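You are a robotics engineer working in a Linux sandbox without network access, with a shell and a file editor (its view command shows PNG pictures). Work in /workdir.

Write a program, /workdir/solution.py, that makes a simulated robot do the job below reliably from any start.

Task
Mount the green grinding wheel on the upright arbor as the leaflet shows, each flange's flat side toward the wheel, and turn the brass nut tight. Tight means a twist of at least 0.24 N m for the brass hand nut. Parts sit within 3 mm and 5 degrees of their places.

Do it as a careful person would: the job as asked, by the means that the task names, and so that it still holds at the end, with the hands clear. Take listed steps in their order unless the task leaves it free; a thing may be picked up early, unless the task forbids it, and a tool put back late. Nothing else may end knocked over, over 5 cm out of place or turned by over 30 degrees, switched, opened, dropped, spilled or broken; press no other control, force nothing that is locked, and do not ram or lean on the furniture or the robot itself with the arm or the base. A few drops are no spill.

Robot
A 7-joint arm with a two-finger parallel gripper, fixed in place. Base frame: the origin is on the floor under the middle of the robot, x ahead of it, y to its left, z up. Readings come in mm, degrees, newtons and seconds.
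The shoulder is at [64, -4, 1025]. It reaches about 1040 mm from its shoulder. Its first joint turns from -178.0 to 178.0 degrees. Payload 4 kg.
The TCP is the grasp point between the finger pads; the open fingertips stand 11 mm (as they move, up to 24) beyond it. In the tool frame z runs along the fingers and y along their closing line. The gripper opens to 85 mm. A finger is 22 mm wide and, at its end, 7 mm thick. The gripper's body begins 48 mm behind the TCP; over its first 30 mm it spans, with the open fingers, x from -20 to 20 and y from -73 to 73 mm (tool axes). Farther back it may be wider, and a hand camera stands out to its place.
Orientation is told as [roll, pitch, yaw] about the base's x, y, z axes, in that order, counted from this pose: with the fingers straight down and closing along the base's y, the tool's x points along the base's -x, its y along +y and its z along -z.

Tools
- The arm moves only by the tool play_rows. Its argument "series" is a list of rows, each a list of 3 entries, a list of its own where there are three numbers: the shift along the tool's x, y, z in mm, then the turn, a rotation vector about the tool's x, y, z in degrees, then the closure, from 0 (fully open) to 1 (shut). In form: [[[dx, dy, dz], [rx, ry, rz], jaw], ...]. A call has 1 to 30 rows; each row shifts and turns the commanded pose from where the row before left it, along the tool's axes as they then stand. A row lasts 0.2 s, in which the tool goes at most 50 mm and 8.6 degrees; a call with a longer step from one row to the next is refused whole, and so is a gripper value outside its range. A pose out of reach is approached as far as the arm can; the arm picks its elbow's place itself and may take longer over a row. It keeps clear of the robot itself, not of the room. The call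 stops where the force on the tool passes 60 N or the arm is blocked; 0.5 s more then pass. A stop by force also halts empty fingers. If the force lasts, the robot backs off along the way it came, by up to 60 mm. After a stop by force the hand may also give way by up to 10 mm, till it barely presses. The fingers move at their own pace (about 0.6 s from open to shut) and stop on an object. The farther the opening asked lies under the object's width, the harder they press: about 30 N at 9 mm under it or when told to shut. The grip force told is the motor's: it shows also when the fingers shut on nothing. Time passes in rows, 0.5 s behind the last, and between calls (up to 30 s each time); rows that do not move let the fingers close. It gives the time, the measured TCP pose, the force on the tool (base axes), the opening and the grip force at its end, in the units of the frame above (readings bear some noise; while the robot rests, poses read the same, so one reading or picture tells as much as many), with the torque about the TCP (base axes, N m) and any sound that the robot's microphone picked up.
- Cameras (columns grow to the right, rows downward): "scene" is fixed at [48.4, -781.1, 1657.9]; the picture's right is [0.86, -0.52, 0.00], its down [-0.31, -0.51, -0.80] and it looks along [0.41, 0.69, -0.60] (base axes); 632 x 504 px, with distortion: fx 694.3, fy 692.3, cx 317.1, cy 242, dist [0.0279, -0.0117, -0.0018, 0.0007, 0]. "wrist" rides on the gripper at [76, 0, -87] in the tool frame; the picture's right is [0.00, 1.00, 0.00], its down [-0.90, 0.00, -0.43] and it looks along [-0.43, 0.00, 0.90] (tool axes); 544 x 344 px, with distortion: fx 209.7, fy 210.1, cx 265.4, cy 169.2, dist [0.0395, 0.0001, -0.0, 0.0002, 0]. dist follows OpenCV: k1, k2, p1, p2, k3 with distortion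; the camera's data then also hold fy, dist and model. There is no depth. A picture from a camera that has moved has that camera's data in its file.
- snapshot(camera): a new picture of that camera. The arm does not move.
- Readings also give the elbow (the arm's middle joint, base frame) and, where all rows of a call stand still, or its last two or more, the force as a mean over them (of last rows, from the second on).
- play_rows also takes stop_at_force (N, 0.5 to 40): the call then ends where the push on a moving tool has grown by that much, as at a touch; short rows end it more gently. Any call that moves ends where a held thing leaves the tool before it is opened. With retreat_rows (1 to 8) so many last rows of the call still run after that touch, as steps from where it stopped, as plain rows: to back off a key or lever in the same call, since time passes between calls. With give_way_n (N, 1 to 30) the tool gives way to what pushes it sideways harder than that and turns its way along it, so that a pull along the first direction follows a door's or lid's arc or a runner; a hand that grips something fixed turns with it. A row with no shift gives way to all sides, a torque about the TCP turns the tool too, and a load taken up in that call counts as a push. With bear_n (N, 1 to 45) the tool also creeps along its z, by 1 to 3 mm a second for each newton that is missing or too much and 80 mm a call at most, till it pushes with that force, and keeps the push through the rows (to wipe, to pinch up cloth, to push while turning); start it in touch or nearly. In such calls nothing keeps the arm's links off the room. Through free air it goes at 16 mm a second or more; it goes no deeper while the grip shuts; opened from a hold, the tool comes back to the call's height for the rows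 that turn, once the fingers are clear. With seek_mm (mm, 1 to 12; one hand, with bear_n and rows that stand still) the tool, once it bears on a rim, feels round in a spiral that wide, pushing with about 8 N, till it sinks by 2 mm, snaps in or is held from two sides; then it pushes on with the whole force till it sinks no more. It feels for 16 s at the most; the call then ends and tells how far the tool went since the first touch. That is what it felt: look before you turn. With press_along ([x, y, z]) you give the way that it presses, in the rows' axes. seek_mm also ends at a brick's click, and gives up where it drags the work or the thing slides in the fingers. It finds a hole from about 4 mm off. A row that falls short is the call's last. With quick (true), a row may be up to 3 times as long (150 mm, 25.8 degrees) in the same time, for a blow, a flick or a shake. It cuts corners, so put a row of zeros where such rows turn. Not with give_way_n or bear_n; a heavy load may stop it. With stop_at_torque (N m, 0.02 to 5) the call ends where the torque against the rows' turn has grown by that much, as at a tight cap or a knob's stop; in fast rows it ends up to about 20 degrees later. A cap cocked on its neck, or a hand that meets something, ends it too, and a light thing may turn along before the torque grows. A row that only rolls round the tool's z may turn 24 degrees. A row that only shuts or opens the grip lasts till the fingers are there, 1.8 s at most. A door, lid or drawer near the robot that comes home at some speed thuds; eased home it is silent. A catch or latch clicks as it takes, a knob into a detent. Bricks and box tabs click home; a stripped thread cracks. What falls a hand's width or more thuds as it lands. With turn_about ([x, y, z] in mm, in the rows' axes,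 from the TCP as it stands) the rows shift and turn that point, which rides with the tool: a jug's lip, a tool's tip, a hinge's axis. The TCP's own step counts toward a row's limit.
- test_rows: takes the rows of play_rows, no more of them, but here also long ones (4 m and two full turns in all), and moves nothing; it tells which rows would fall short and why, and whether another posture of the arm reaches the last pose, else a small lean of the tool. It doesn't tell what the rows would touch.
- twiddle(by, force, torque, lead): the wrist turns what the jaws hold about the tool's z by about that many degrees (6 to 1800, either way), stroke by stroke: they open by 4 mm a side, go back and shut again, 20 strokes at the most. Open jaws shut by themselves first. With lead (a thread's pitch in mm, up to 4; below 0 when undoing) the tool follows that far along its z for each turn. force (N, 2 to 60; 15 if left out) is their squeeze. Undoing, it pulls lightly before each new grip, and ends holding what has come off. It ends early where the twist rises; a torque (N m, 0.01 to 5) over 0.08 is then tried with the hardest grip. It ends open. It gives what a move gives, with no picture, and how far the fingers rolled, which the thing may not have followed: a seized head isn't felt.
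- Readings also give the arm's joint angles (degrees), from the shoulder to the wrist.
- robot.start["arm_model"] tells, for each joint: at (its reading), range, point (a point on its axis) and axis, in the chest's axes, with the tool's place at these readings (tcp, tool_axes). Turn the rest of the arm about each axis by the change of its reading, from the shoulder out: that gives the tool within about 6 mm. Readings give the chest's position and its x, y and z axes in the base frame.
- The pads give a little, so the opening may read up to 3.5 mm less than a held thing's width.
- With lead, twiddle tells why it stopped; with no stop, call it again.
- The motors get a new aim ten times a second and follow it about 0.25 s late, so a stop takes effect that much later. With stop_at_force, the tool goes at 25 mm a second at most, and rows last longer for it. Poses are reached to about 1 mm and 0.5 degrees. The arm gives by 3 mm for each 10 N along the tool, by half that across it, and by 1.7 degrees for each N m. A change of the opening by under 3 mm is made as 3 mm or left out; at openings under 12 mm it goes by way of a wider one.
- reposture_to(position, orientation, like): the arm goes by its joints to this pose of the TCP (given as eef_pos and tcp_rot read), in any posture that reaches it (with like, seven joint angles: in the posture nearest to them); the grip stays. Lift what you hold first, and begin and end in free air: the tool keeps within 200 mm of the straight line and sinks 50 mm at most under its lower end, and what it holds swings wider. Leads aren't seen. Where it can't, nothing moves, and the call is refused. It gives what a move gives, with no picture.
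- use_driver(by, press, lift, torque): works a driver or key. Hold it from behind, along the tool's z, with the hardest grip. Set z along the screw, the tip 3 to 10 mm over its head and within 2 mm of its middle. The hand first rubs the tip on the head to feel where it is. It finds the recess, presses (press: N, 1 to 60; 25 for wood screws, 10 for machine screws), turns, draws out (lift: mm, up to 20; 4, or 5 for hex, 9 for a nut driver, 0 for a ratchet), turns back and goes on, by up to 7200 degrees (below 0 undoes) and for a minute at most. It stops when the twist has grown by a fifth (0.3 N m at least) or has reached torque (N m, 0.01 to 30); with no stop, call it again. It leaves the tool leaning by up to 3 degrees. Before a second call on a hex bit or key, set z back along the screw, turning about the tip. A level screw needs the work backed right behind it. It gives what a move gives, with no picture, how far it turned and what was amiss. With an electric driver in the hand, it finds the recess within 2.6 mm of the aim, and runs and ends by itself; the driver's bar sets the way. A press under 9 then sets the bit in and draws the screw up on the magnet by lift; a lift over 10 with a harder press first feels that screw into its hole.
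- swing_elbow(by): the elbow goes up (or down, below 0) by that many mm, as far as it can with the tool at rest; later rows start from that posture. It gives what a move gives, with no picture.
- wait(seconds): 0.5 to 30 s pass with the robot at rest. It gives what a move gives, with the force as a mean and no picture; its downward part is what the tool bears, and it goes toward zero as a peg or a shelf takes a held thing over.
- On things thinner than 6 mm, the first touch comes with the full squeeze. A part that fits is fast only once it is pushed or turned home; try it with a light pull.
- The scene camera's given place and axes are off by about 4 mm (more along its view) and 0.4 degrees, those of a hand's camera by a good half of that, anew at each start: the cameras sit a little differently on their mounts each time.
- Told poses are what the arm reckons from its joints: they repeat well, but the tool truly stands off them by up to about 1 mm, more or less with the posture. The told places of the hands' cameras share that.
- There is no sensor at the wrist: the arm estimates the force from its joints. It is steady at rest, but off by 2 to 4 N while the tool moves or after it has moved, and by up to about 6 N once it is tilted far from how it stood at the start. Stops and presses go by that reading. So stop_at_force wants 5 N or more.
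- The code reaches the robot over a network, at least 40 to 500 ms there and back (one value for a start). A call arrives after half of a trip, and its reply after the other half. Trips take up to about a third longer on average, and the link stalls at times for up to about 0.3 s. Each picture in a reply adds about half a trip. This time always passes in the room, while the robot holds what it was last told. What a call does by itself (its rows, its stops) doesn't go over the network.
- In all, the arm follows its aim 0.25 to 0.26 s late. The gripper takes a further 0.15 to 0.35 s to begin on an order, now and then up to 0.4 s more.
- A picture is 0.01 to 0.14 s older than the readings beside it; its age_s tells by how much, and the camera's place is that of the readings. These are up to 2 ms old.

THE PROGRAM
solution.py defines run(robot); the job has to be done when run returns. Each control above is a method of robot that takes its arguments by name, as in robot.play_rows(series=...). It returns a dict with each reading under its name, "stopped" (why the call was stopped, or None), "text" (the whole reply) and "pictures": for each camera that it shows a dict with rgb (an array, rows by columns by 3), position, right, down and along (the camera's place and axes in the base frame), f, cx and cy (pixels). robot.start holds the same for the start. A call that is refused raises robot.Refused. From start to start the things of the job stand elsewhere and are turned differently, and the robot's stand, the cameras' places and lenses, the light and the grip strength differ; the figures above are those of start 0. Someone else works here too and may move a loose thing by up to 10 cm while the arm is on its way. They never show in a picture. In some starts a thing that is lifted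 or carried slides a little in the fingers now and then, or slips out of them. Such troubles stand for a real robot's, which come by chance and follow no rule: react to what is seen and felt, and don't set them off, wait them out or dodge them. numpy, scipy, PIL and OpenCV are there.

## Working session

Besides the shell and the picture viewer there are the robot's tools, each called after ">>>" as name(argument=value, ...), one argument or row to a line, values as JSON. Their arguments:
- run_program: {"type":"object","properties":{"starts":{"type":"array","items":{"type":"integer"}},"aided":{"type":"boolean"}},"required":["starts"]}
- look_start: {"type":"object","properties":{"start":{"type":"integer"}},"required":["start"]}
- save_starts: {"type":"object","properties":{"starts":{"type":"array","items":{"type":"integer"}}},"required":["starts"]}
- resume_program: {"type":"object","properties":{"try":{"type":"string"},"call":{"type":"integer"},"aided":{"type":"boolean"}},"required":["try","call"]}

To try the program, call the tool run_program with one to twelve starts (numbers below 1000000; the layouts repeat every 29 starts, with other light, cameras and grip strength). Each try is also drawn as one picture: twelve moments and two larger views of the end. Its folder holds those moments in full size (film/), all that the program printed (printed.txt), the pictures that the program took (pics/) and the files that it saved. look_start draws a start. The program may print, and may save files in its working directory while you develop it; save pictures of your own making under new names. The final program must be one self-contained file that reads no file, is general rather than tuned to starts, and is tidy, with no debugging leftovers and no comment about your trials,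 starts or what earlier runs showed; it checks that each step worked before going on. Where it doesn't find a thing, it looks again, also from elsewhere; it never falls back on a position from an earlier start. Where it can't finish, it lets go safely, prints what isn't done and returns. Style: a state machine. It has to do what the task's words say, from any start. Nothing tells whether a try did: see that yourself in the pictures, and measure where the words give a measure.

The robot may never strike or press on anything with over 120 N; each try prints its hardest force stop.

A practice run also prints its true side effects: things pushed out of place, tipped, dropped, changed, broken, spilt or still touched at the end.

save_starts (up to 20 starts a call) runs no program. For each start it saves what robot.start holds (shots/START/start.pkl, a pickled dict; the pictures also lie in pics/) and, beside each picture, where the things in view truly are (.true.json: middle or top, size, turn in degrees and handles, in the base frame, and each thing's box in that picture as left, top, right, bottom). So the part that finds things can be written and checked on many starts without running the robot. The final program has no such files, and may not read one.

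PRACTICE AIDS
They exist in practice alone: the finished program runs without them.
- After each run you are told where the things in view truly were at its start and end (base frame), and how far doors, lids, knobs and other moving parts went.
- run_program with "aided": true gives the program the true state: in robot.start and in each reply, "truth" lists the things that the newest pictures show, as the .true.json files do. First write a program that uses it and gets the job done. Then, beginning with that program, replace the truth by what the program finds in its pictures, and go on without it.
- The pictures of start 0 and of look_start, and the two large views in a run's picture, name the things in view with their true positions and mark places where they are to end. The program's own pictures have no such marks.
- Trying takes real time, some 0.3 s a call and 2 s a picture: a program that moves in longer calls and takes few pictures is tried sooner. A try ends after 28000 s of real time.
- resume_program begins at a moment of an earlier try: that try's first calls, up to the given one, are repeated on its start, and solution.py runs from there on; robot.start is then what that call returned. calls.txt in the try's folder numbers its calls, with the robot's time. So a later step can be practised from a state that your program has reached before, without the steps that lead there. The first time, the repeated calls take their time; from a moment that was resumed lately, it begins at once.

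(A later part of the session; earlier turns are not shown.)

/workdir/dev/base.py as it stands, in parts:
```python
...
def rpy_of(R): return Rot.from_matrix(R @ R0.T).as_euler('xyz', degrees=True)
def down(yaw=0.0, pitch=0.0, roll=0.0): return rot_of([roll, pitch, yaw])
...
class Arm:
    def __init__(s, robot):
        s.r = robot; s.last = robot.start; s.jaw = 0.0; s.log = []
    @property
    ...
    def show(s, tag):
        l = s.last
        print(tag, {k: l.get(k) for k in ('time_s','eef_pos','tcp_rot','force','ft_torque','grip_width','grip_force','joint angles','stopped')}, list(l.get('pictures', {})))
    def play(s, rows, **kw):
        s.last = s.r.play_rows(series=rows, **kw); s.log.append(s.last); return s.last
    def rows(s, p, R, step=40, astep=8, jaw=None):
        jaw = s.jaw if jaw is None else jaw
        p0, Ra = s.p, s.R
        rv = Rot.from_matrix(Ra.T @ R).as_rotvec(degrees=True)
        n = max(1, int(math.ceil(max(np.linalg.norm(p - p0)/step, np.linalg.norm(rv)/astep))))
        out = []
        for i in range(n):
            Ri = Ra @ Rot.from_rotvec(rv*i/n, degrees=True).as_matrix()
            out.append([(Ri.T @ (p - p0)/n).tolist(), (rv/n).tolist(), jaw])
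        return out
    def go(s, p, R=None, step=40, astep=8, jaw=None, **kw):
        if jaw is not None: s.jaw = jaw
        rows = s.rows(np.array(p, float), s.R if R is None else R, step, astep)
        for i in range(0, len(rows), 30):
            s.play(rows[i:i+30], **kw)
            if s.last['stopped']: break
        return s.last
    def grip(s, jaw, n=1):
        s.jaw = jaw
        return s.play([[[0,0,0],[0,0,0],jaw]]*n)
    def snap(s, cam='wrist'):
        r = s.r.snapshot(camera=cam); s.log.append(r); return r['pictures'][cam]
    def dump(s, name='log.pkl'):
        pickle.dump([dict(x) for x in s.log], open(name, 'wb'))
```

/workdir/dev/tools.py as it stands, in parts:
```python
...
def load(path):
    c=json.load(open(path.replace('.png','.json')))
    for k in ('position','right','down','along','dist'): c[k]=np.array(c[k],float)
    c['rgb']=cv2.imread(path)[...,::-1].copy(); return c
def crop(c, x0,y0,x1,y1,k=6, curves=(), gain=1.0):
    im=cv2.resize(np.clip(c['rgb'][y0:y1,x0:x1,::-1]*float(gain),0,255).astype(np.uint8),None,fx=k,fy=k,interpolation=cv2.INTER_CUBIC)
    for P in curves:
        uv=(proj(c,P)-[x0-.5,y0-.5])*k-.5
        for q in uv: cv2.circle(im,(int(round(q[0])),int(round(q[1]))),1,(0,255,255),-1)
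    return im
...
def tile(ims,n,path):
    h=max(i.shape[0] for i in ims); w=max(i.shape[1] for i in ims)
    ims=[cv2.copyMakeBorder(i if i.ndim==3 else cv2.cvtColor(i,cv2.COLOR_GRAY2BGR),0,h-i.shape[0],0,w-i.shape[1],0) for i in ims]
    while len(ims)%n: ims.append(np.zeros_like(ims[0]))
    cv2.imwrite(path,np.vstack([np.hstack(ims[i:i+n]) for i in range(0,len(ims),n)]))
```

View /workdir/pics/m.png

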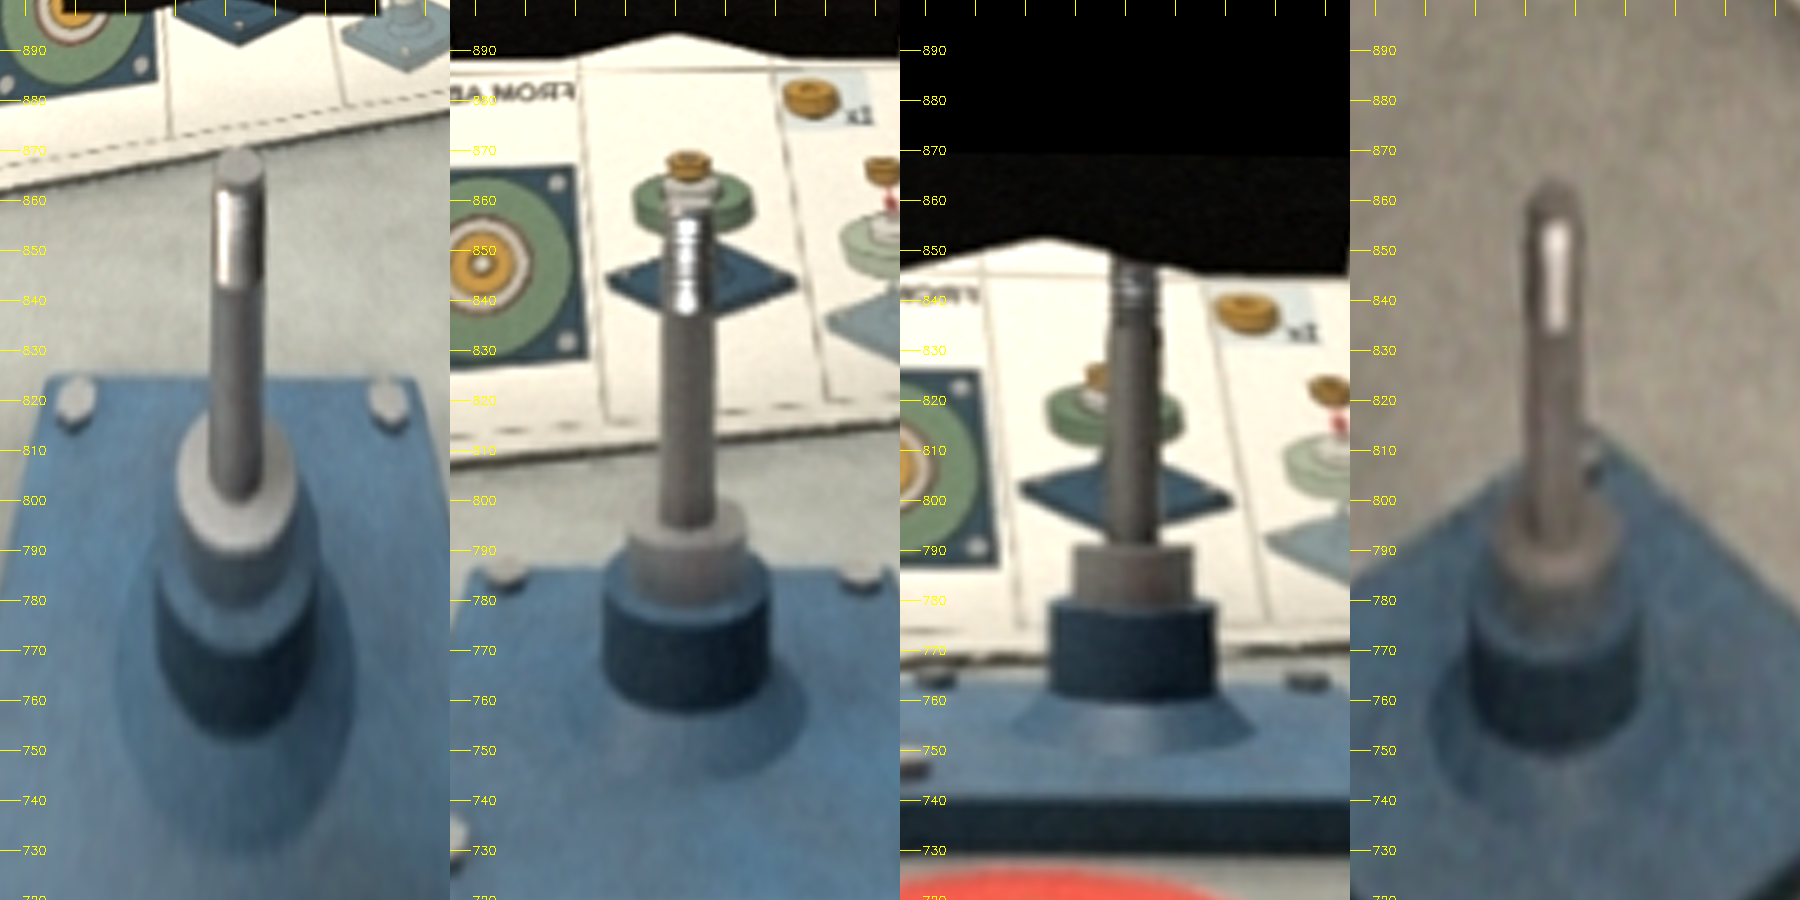

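View /workdir/pics/m2.png

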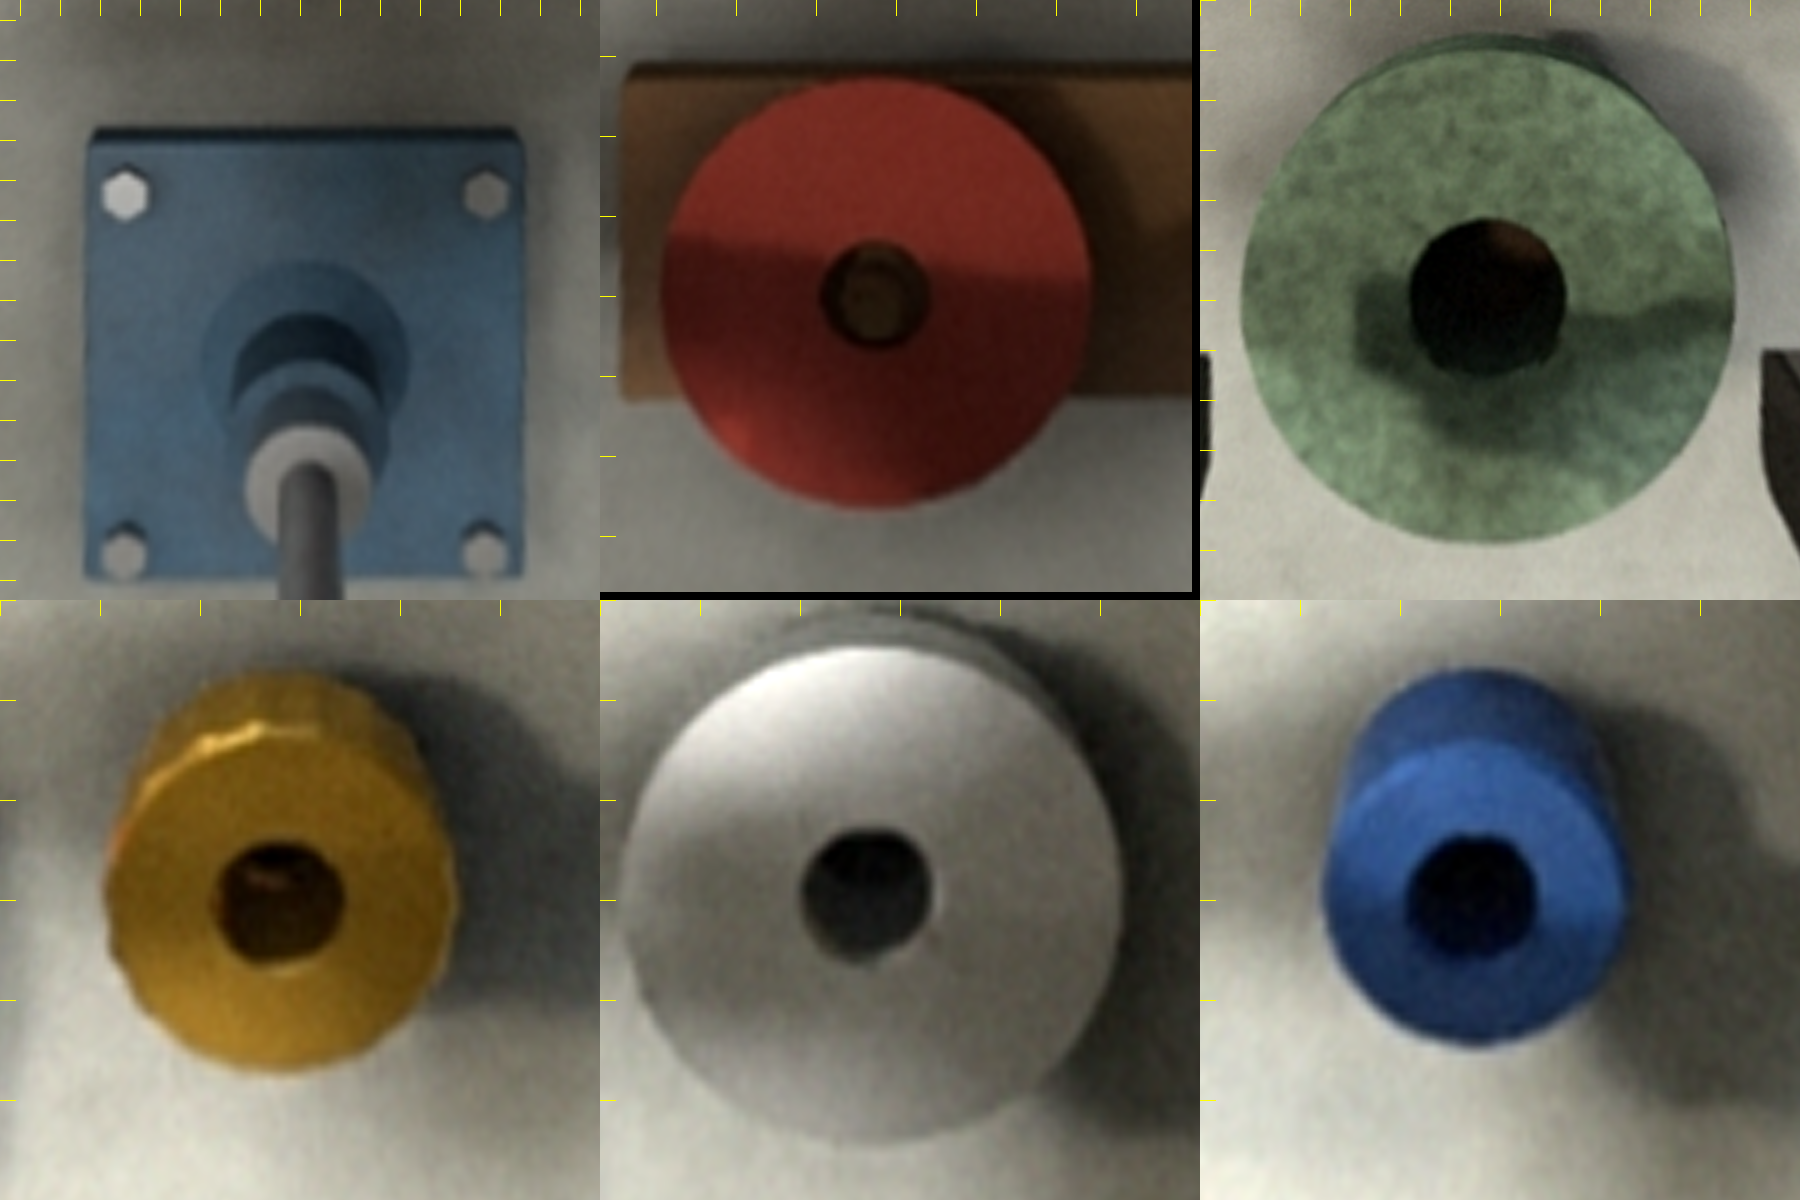

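View /workdir/pics/m3.png

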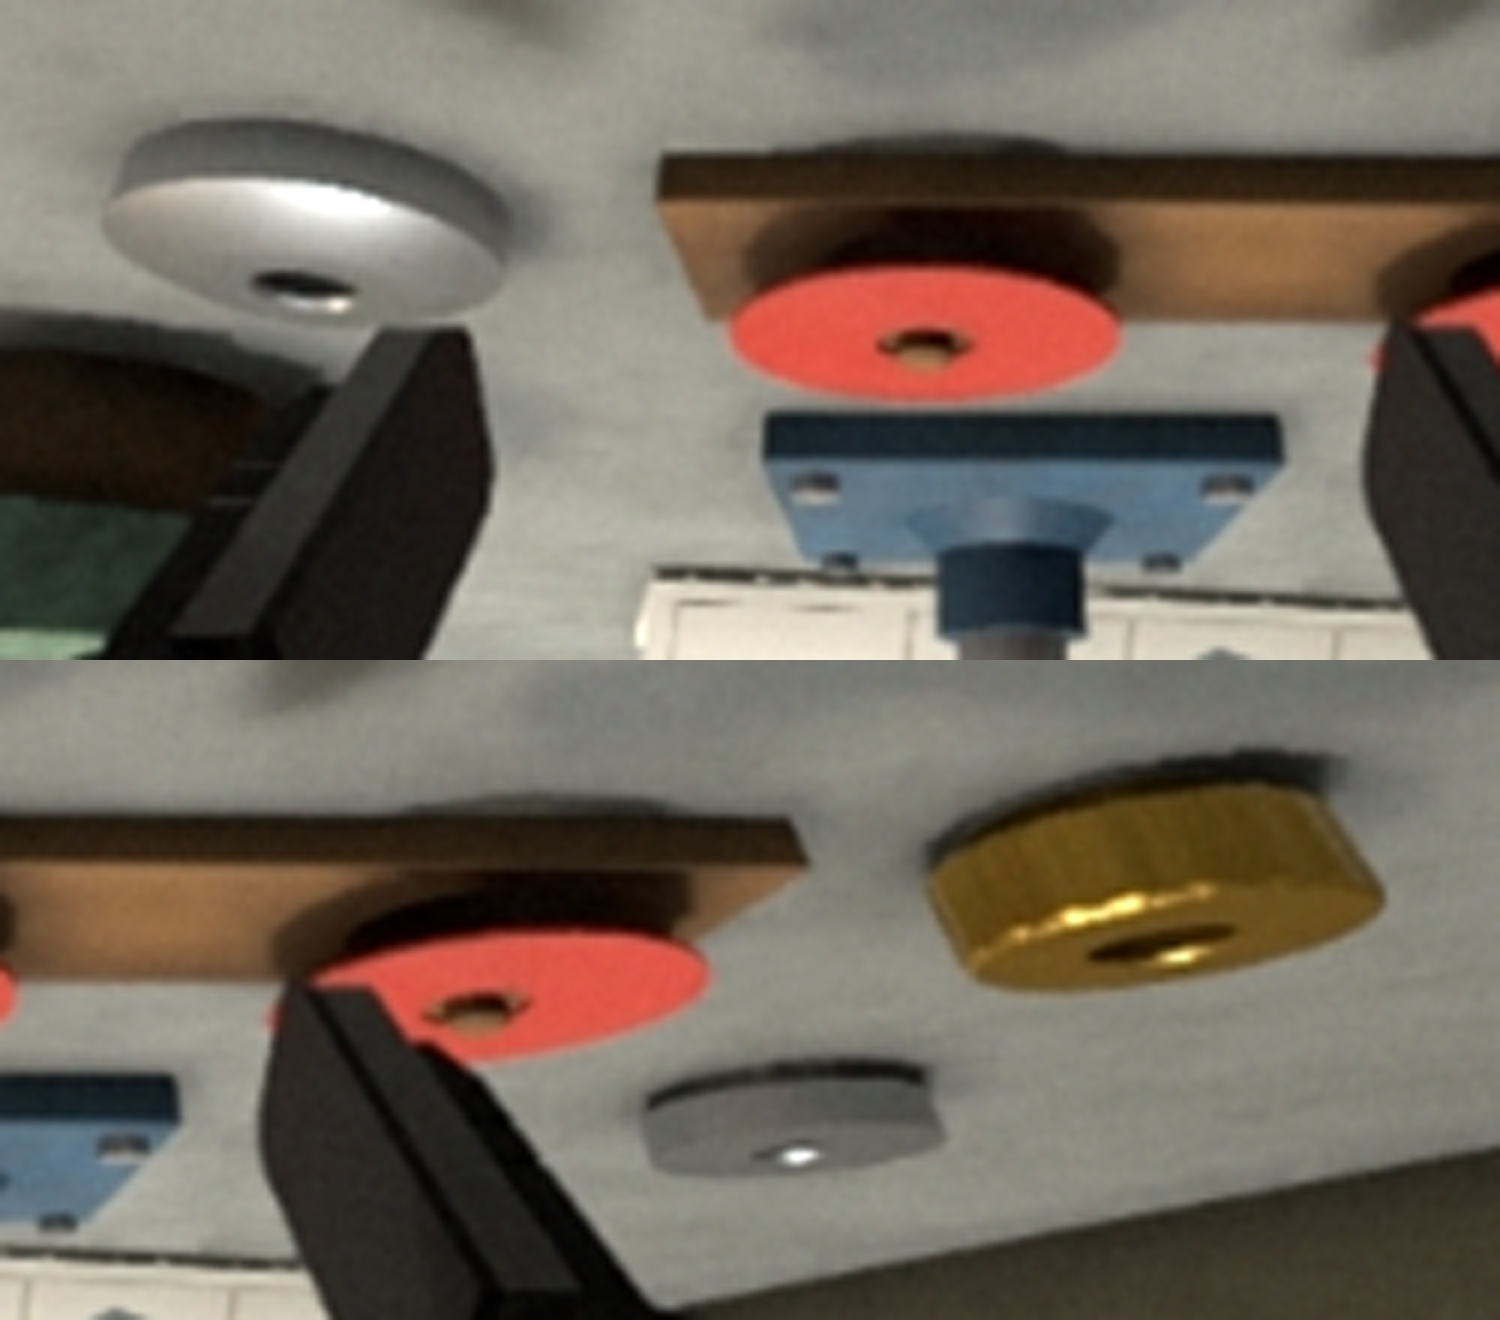

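```bash
cd /workdir; cat > dev/e2.py <<'EOF'
def run(robot):
    a = Arm(robot)
    a.go([585, 10, 830], down(90)); a.show('over')
    for j in (0.1,0.2,0.3,0.5,0.7,0.9,1.0,0.6,0.25):
        a.grip(j); print(j, a.last['grip_width'], a.last['grip_force'], a.last['time_s'])
    a.snap()
    a.go([585, 10, 774], down(90), step=15); a.go([585, 10, 774], down(90)); a.show('at'); a.snap()
    for w in (58, 53):
        a.grip(1-w/85); print(w, a.last['grip_width'], a.last['grip_force'], a.last['force']); a.snap()
    a.go([585, 10, 800], down(90), step=10); a.show('lift'); a.snap(); a.snap('scene')
    a.go([585, 10, 774], down(90), step=10); a.show('down')
    a.grip(0.25); a.snap()
    a.go([585, 10, 830], down(90)); a.snap()
    a.dump()
EOF
cat dev/base.py dev/e2.py > solution.py
```

```text
(no output)
```

>>> run_program(
  starts=[0],
)

```text
start 0: the program ran to its end; ended at 23 s after 26 calls; force stops 0; side effects: none; picture: runs/005_start0/film.png
truly, at the start (base frame, mm): wheel flange middle [691.0, 213.0, 746.0], turned -96.0 degrees; paper blotter middle [585.0, 100.0, 758.0], turned -90.0 degrees; reducing bush middle [724.0, 149.0, 749.0], turned 167.0 degrees; green grinding wheel middle [669.0, -155.0, 780.0], turned -85.0 degrees; paper blotter middle [585.0, 10.0, 758.0], turned -90.0 degrees; wheel flange middle [580.0, -75.0, 747.0], turned -1.0 degrees; brass hand nut middle [565.0, 172.0, 748.0], turned -93.0 degrees; blotter rest middle [585.0, 55.0, 751.0], turned -90.0 degrees; round wooden prop middle [669.0, -155.0, 755.0], turned -85.0 degrees
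truly, at the end (base frame, mm): wheel flange middle [691.0, 213.0, 746.0], turned -96.0 degrees; paper blotter middle [585.0, 100.0, 758.0], turned -90.0 degrees; green grinding wheel middle [669.0, -155.0, 780.0], turned -85.0 degrees; paper blotter middle [585.0, 9.0, 758.0], turned -90.0 degrees; wheel flange middle [580.0, -75.0, 747.0], turned -1.0 degrees; brass hand nut middle [565.0, 172.0, 748.0], turned -93.0 degrees; blotter rest middle [585.0, 55.0, 751.0], turned -90.0 degrees; round wooden prop middle [669.0, -155.0, 755.0], turned -85.0 degrees; orange scrap tray middle [670.0, -325.0, 755.0], turned 0.0 degrees; arbor leaflet middle [1001.0, 100.0, 873.0], turned -103.0 degrees
over {'time_s': 3.1, 'eef_pos': [584.8, 10.2, 829.6], 'tcp_rot': [0.5, 0.0, 90.1], 'force': [0.3, 0.6, -0.8], 'ft_torque': [-0.29, -0.04, 0.01], 'grip_width': 85.2, 'grip_force': 0.1, 'joint angles': [28.2, 49.8, 49.0, 87.9, -40.7, 61.9, -59.1], 'stopped': None} []
0.1 77.2 0.1 4.1
0.2 68.5 0.0 5.2
0.3 59.2 0.1 6.4
0.5 42.5 0.1 7.5
0.7 25.2 0.0 8.7
0.9 8.5 0.0 9.8
1.0 0.0 23.9 11.0
0.6 34.0 0.1 12.3
0.25 64.0 0.0 13.5
at {'time_s': 15.7, 'eef_pos': [585.7, 10.4, 774.8], 'tcp_rot': [-0.1, -0.1, 90.1], 'force': [0.6, 0.2, -0.3], 'ft_torque': [-0.17, 0.19, -0.18], 'grip_width': 64.0, 'grip_force': 0.1, 'joint angles': [26.5, 54.0, 45.2, 90.5, -44.7, 54.8, -56.2], 'stopped': None} []
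58 58.0 0.1 [0.9, 0.0, -0.7]
53 54.0 1.4 [1.1, -0.4, -0.8]
lift {'time_s': 19.0, 'eef_pos': [585.3, 10.5, 799.8], 'tcp_rot': [0.4, 0.1, 90.1], 'force': [0.2, -0.4, -1.4], 'ft_torque': [0.07, 0.03, -0.16], 'grip_width': 54.0, 'grip_force': 2.0, 'joint angles': [27.7, 52.4, 47.9, 89.1, -43.3, 58.8, -57.4], 'stopped': None} []
down {'time_s': 20.4, 'eef_pos': [584.9, 9.5, 774.2], 'tcp_rot': [0.0, -0.1, 89.6], 'force': [0.6, 0.1, 0.0], 'ft_torque': [-0.16, -0.01, -0.03], 'grip_width': 54.0, 'grip_force': 2.5, 'joint angles': [26.8, 54.3, 46.0, 90.6, -45.5, 55.3, -56.1], 'stopped': None} []
```

```bash
cd /workdir; python3 -c "
import sys; sys.path.insert(0,'dev')
from tools import *
fs=sorted(glob.glob('runs/005_start0/pics/*wrist.png'))[1:]
cs=[load(f) for f in fs]
s=load(sorted(glob.glob('runs/005_start0/pics/*scene.png'))[-1])
tile([crop(c,165,130,365,300,3,gain=1.5) for c in cs[1:]]+[crop(s,240,210,440,380,3,gain=1.5)],3,'pics/m.png')
"
```

```text
(no output)
```

View /workdir/pics/m.png

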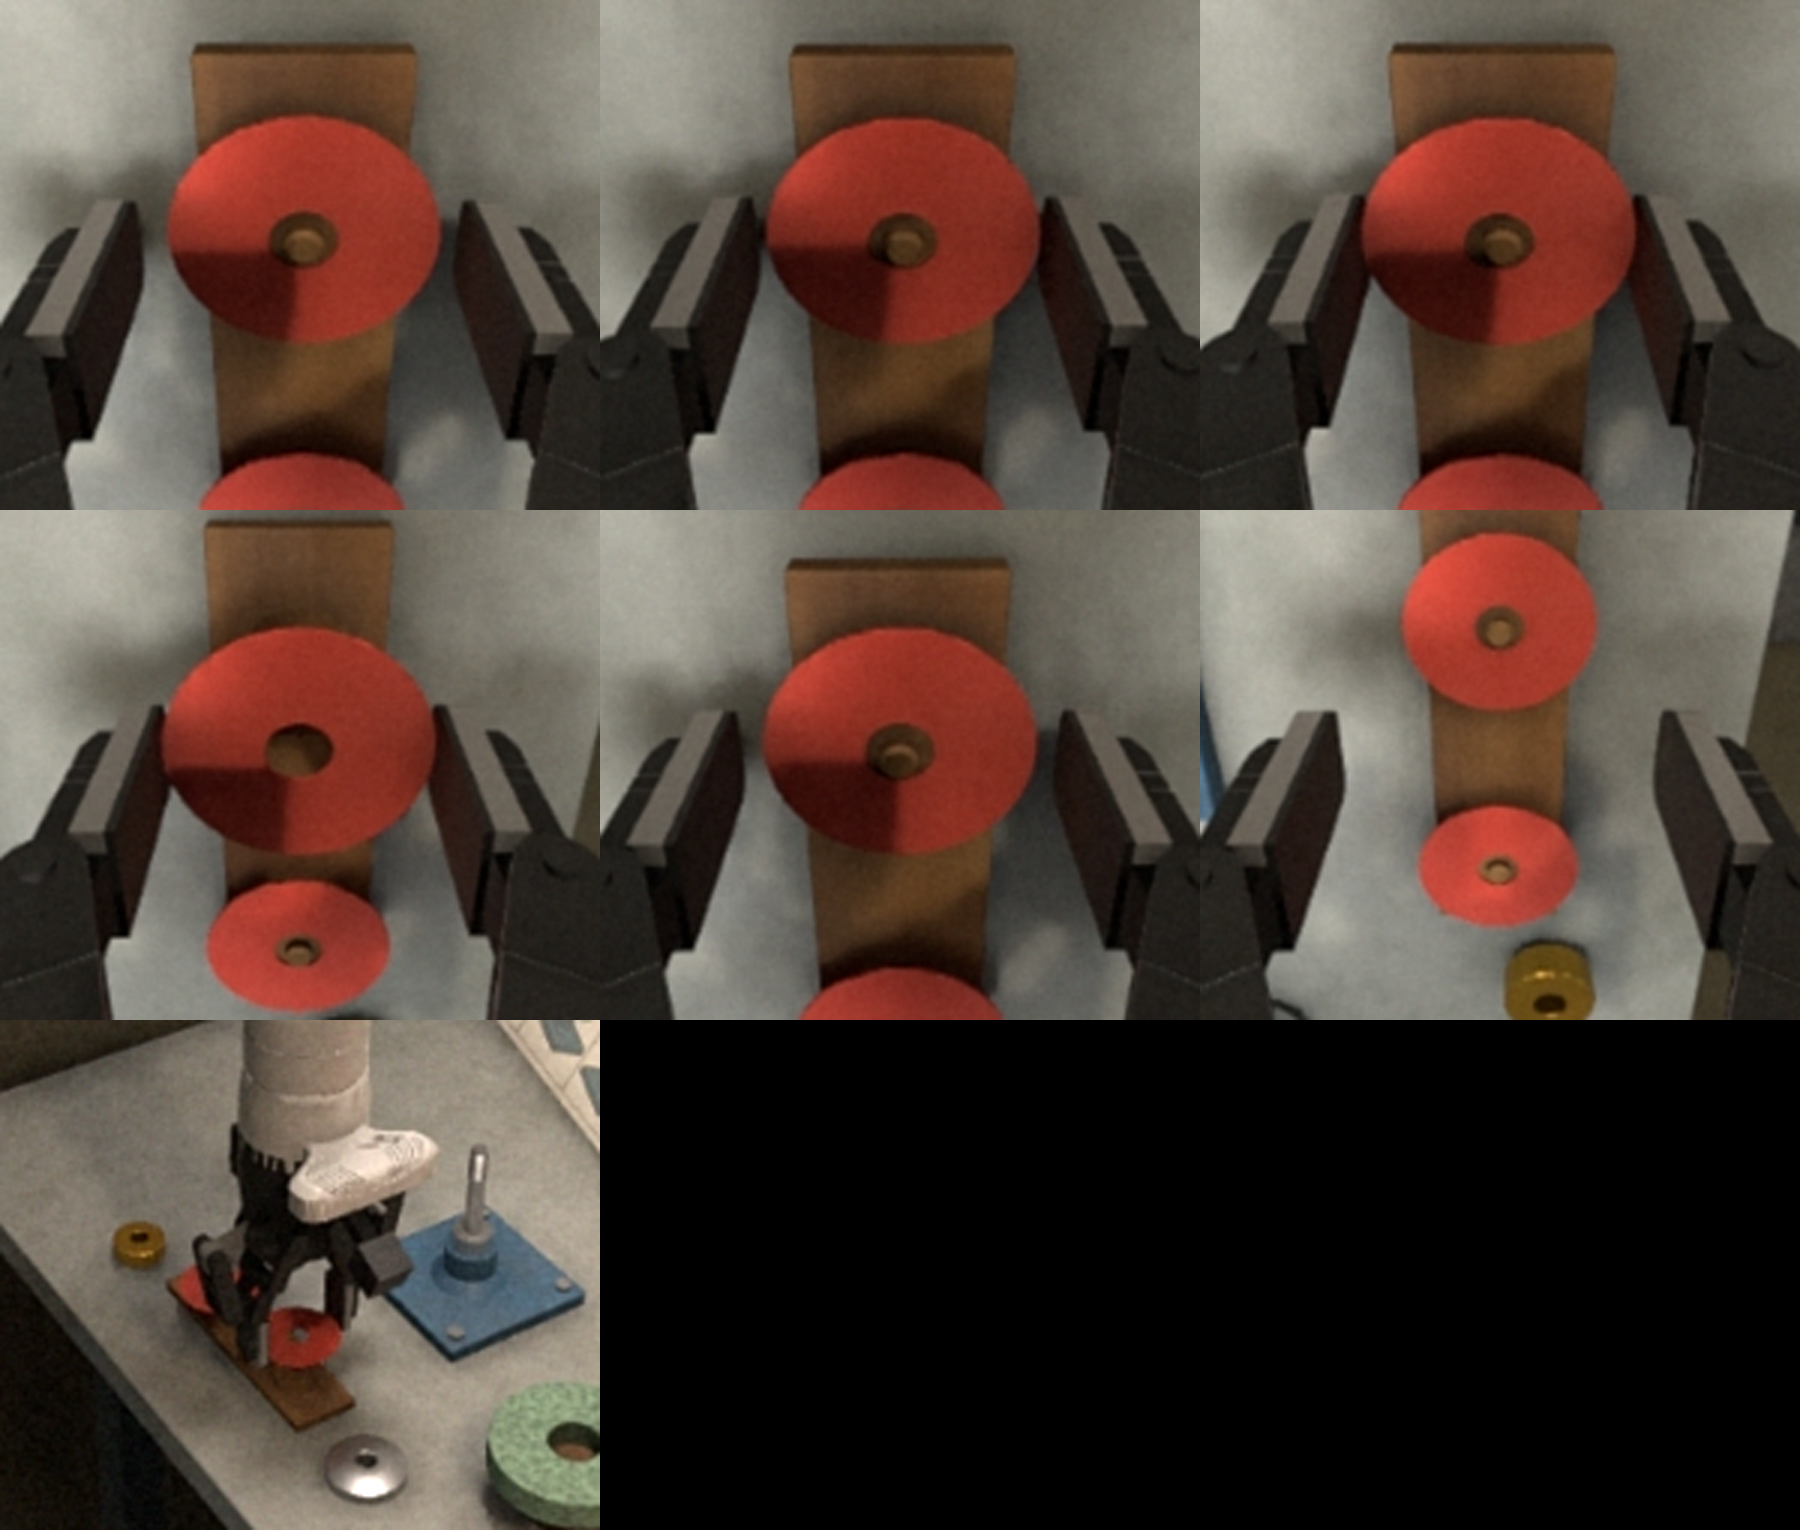

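```bash
cd /workdir; cat >> dev/base.py <<'EOF'
def sideways(az, tilt, up=-1):
    a, t = math.radians(az), math.radians(tilt)
    z = np.array([math.cos(a)*math.cos(t), math.sin(a)*math.cos(t), -math.sin(t)])
    y = up*np.array([math.cos(a)*math.sin(t), math.sin(a)*math.sin(t), math.cos(t)])
    return np.stack([np.cross(y, z), y, z], 1)
EOF
cat > dev/e3.py <<'EOF'
def run(robot):
    a = Arm(robot)
    tgt=np.array([620,-100,900.])
    for i in range(6):
        a.go(tgt, down(0)); print(np.round(a.p-tgt,2), a.last['tcp_rot'], a.last['time_s'])
    for i in range(3):
        a.grip(0,2); print('still',np.round(a.p-tgt,2), a.last['tcp_rot'], a.last['force'])
    for i in range(6):
        a.play([[[0.3,0,0],[0,0,0],0]]); print('step',np.round(a.p-tgt,2), a.last['tcp_rot'])
    a.go([600,-155,900], down(90)); a.show('yaw')
    th=22
    R=sideways(0,th)
    rows=a.rows(np.array([570,-155,860.]),R); print(robot.test_rows(series=rows))
    a.go([570,-155,860], R, jaw=1-42/85); a.show('tilted'); print(a.last['elbow']); a.snap(); a.snap('scene')
    a.go([570,-155,860], sideways(0,0)); a.show('level'); print(a.last['elbow']); a.snap(); a.snap('scene')
    a.go([570,-155,860], R)
    for i in range(3):
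        a.go([570,-155,860], R); print(a.p, rpy_of(a.R), rpy_of(R))
    # descend until the lower knuckle touches, to learn its depth
    a.go([580,-155,815], sideways(0,5), step=10)
    a.go([580,-155,795], sideways(0,5), step=1, stop_at_force=6); a.show('touch'); print(a.last['text']); a.snap('scene')
    a.go([570,-155,860], R)
    a.dump()
EOF
cat dev/base.py dev/e3.py > solution.py
```

```text
(no output)
```

>>> run_program(
  starts=[0],
)

```text
start 0: the program ran to its end; ended at 34 s after 31 calls; force stops 0; side effects: none; picture: runs/006_start0/film.png
truly, at the start (base frame, mm): wheel flange middle [691.0, 213.0, 746.0], turned -96.0 degrees; paper blotter middle [585.0, 100.0, 758.0], turned -90.0 degrees; reducing bush middle [724.0, 149.0, 749.0], turned 167.0 degrees; green grinding wheel middle [669.0, -155.0, 780.0], turned -85.0 degrees; paper blotter middle [585.0, 10.0, 758.0], turned -90.0 degrees; wheel flange middle [580.0, -75.0, 747.0], turned -1.0 degrees; brass hand nut middle [565.0, 172.0, 748.0], turned -93.0 degrees; blotter rest middle [585.0, 55.0, 751.0], turned -90.0 degrees; round wooden prop middle [669.0, -155.0, 755.0], turned -85.0 degrees
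truly, at the end (base frame, mm): wheel flange middle [691.0, 213.0, 746.0], turned -96.0 degrees; paper blotter middle [585.0, 100.0, 758.0], turned -90.0 degrees; reducing bush middle [724.0, 149.0, 749.0], turned 167.0 degrees; green grinding wheel middle [669.0, -155.0, 780.0], turned -85.0 degrees; paper blotter middle [585.0, 10.0, 758.0], turned -90.0 degrees; wheel flange middle [580.0, -75.0, 747.0], turned -1.0 degrees; brass hand nut middle [565.0, 172.0, 748.0], turned -93.0 degrees; round wooden prop middle [669.0, -155.0, 755.0], turned -85.0 degrees; orange scrap tray middle [670.0, -325.0, 755.0], turned 0.0 degrees; blotter rest middle [585.0, 55.0, 751.0], turned -90.0 degrees; cracked bag bracket middle [790.0, -525.0, 765.0], turned -90.0 degrees
, 0.0] [0.4, 0.0, -0.8]
still [ 0.4 -0.4  0.7] [0.0, 0.0, 0.0] [0.4, 0.0, -0.9]
still [ 0.3 -0.4  0.8] [0.0, 0.0, 0.0] [0.3, 0.1, -0.8]
step [-0.3  0.2  0.9] [0.0, -0.1, 0.0]
step [-0.3  0.1  0.9] [0.0, -0.1, 0.0]
step [-0.3  0.1  0.8] [0.0, 0.0, 0.0]
step [-0.3  0.1  0.9] [0.0, 0.0, 0.0]
step [-1.4  0.6  0.8] [0.0, -0.1, 0.0]
step [-1.4  0.5  0.7] [0.0, -0.1, 0.0]
yaw {'time_s': 17.4, 'eef_pos': [600.1, -155.2, 900.3], 'tcp_rot': [0.7, 0.0, 90.0], 'force': [0.9, -1.0, -1.1], 'ft_torque': [-0.06, 0.22, -0.17], 'grip_width': 85.2, 'grip_force': 0.1, 'joint angles': [9.9, 49.3, 53.1, 74.2, -38.4, 75.4, -47.2], 'stopped': None} []
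{'stopped': None, 'text': 'every row is in reach', 'every row is in reach': '', 'pictures': {}}
tilted {'time_s': 20.8, 'eef_pos': [569.7, -155.8, 859.8], 'tcp_rot': [-68.1, -0.1, 89.9], 'force': [-0.5, -1.0, 0.0], 'ft_torque': [-0.19, -0.17, 0.01], 'grip_width': 42.5, 'grip_force': 0.1, 'joint angles': [-14.0, 55.5, 28.2, 139.8, -144.3, 90.6, 77.1], 'stopped': None} []
[397.0, -89.9, 1260.9]
level {'time_s': 22.4, 'eef_pos': [570.0, -154.8, 859.2], 'tcp_rot': [-90.3, 0.1, 90.1], 'force': [-0.7, -1.2, 0.5], 'ft_torque': [-0.29, -0.13, -0.1], 'grip_width': 42.5, 'grip_force': 0.1, 'joint angles': [-32.7, 75.3, 5.8, 134.2, -141.0, 117.3, 103.4], 'stopped': None} []
[400.1, -224.1, 1131.0]
[ 570.5 -154.9  860.5] [-67.7   0.   90. ] [-68.   0.  90.]
[ 569.4 -154.2  859.7] [-68.1   0.3  90. ] [-68.   0.  90.]
[ 569.7 -156.   859.5] [-68.4  -0.2  90. ] [-68.   0.  90.]
touch {'time_s': 32.3, 'eef_pos': [580.6, -154.1, 800.0], 'tcp_rot': [-84.7, 0.1, 90.2], 'force': [-1.1, -1.6, -0.2], 'ft_torque': [-0.1, -0.1, 0.01], 'grip_width': 42.5, 'grip_force': 0.1, 'joint angles': [-41.9, 79.6, -6.1, 129.4, -138.9, 102.9, 113.3], 'stopped': "stopped in row 20: the force on the tool changed by as much as was asked; the commanded pose now lies on the row's line, as far along as the tool got"} []
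time_s: 32.3
eef_pos: [580.6, -154.1, 800.0]
tcp_rot: [-84.7, 0.1, 90.2]
force: [-1.1, -1.6, -0.2]
ft_torque: [-0.1, -0.1, 0.01]
grip_width: 42.5
grip_force: 0.1
joint angles: [-41.9, 79.6, -6.1, 129.4, -138.9, 102.9, 113.3]
elbow: [363.8, -280.1, 1102.1]
joints allow a turn about the tool's z of: [360.0, -80.0]
chest position: [-0.1, -0.1, 1024.8]
chest axes: [[1.0, 0.0, 0.0], [0.0, 1.0, 0.0], [0.0, 0.0, 1.0]]
stopped in row 20: the force on the tool changed by as much as was asked; the commanded pose now lies on the row's line, as far along as the tool got
```

```bash
cd /workdir; head -15 runs/006_start0/printed.txt;  python3 -c "
import sys; sys.path.insert(0,'dev')
from tools import *
fs=sorted(glob.glob('runs/006_start0/pics/*.png'))[2:]
tile([np.clip(cv2.imread(f)*1.5,0,255).astype(np.uint8) for f in fs],3,'pics/m.png')
"
```

```text
[-0.4  0.2  0.8] [0.0, -0.1, 0.0] 2.5
[ 0.5 -0.5 -0.1] [0.0, 0.0, 0.0] 3.3
[-0.4  0.1 -1.1] [0.0, 0.0, 0.0] 4.8
[-0.7  0.2 -0.2] [0.0, -0.1, 0.0] 5.5
[ 0.5 -0.3 -0.3] [0.0, 0.0, 0.0] 6.3
[ 0.4 -0.5  0.8] [0.0, -0.1, 0.0] 7.0
still [ 0.4 -0.4  0.8] [0.0, -0.1, 0.0] [0.4, 0.0, -0.8]
still [ 0.4 -0.4  0.7] [0.0, 0.0, 0.0] [0.4, 0.0, -0.9]
still [ 0.3 -0.4  0.8] [0.0, 0.0, 0.0] [0.3, 0.1, -0.8]
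step [-0.3  0.2  0.9] [0.0, -0.1, 0.0]
step [-0.3  0.1  0.9] [0.0, -0.1, 0.0]
step [-0.3  0.1  0.8] [0.0, 0.0, 0.0]
step [-0.3  0.1  0.9] [0.0, 0.0, 0.0]
step [-1.4  0.6  0.8] [0.0, -0.1, 0.0]
step [-1.4  0.5  0.7] [0.0, -0.1, 0.0]
```

View /workdir/pics/m.png

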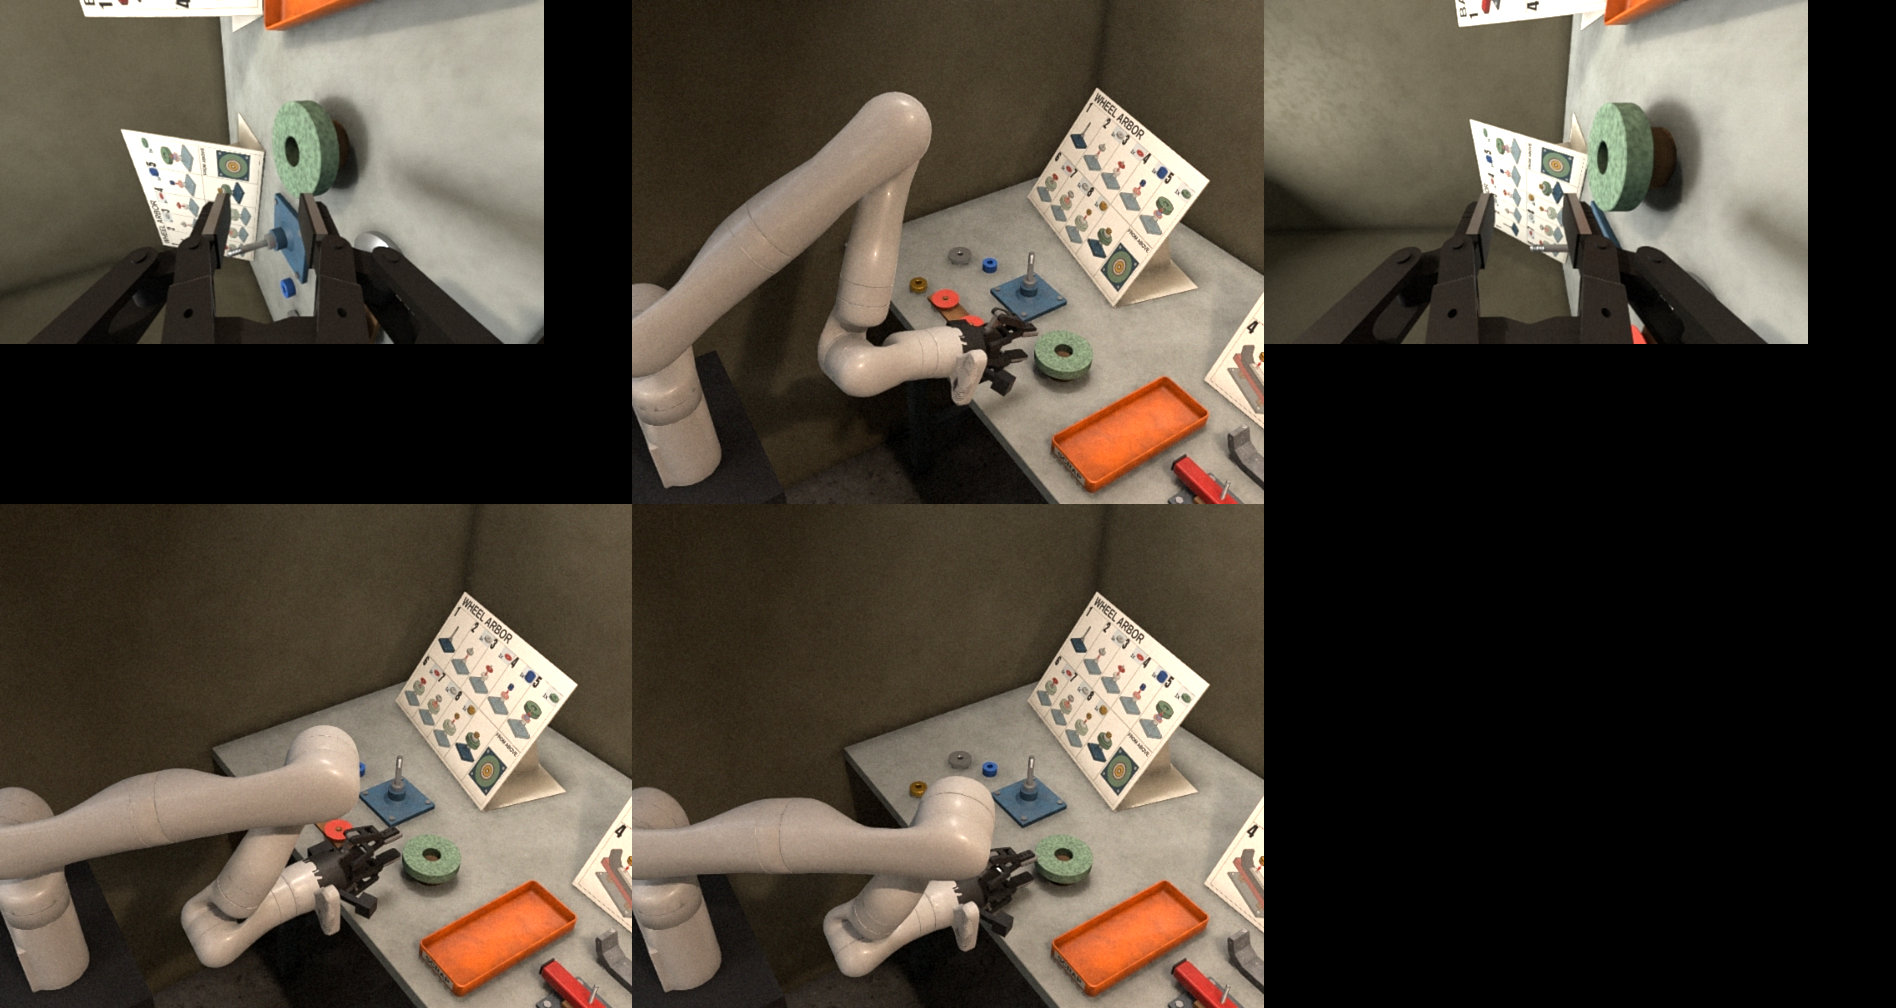

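```bash
cd /workdir; python3 - <<'EOF'
s=open('dev/base.py').read()
s=s.replace("s.r = robot; s.last = robot.start; s.jaw = 0.0; s.log = []","s.r = robot; s.last = robot.start; s.jaw = 0.0; s.log = []; s.cp, s.cR = s.p, s.R")
s=s.replace("p0, Ra = s.p, s.R","p0, Ra = s.cp, s.cR")
s=s.replace("""        rows = s.rows(np.array(p, float), s.R if R is None else R, step, astep)
        for i in range(0, len(rows), 30):
            s.play(rows[i:i+30], **kw)
            if s.last['stopped']: break
""","""        R = s.cR if R is None else R
        rows = s.rows(np.array(p, float), R, step, astep)
        s.cp, s.cR = np.array(p, float), R
        for i in range(0, len(rows), 30):
            s.play(rows[i:i+30], **kw)
            if s.last['stopped']:
                s.cp = s.p; break
""")
s+='''
def tipz(w):
    a = math.acos((37 - (85.4 - w)/2)/57.49) - math.atan2(44, 37)
    return 11 + 37*math.sin(a) + 44*math.cos(a) - 44
def wheel_pose(c, az, th, phi, w, gap, up=-1, depth=17):
    u = np.array([math.cos(math.radians(az)), math.sin(math.radians(az)), 0]); Z = np.array([0,0,1.])
    F = np.array([c[0], c[1], 770.]) + 29*u
    B = F + 79*(-u*math.cos(math.radians(phi)) + Z*math.sin(math.radians(phi)))
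    R = sideways(az, th, up)
    return B + R[:,2]*(depth - tipz(w)) + up*R[:,1]*(w/2 - gap), R
'''
open('dev/base.py','w').write(s)
EOF
cat > dev/e4.py <<'EOF'
def run(robot):
    a = Arm(robot)
    c=[669,-155]
    a.go([600,-155,900], down(90)); a.show('yaw')
    p,R=wheel_pose(c,0,22,0,36,3.8)
    a.go(p+[-30,0,60], R, jaw=1-36/85); a.go(p+[-30,0,0], R, step=20); a.show('pre'); a.snap()
    a.go(p, R, step=10, stop_at_force=8); a.show('in'); a.snap(); a.snap('scene')
    p,R=wheel_pose(c,0,14,8.2,36,0)
    a.go(p,R,step=3,astep=2); a.show('raised'); a.snap()
    a.grip(1); a.show('shut'); a.snap(); a.snap('scene')
    a.go(p+[0,0,50],R,step=10); a.show('lift'); a.snap()
    a.go(p+[0,0,80],sideways(0,0),step=10,astep=4); a.show('level'); a.snap(); a.snap('scene')
    a.last=robot.wait(seconds=10); a.show('waited'); a.snap()
    for t in a.log[-1]['truth']:
        if 'wheel' in t['name'] or 'prop' in t['name']: print(t)
    a.dump()
EOF
cat dev/base.py dev/e4.py > solution.py
```

```text
(no output)
```

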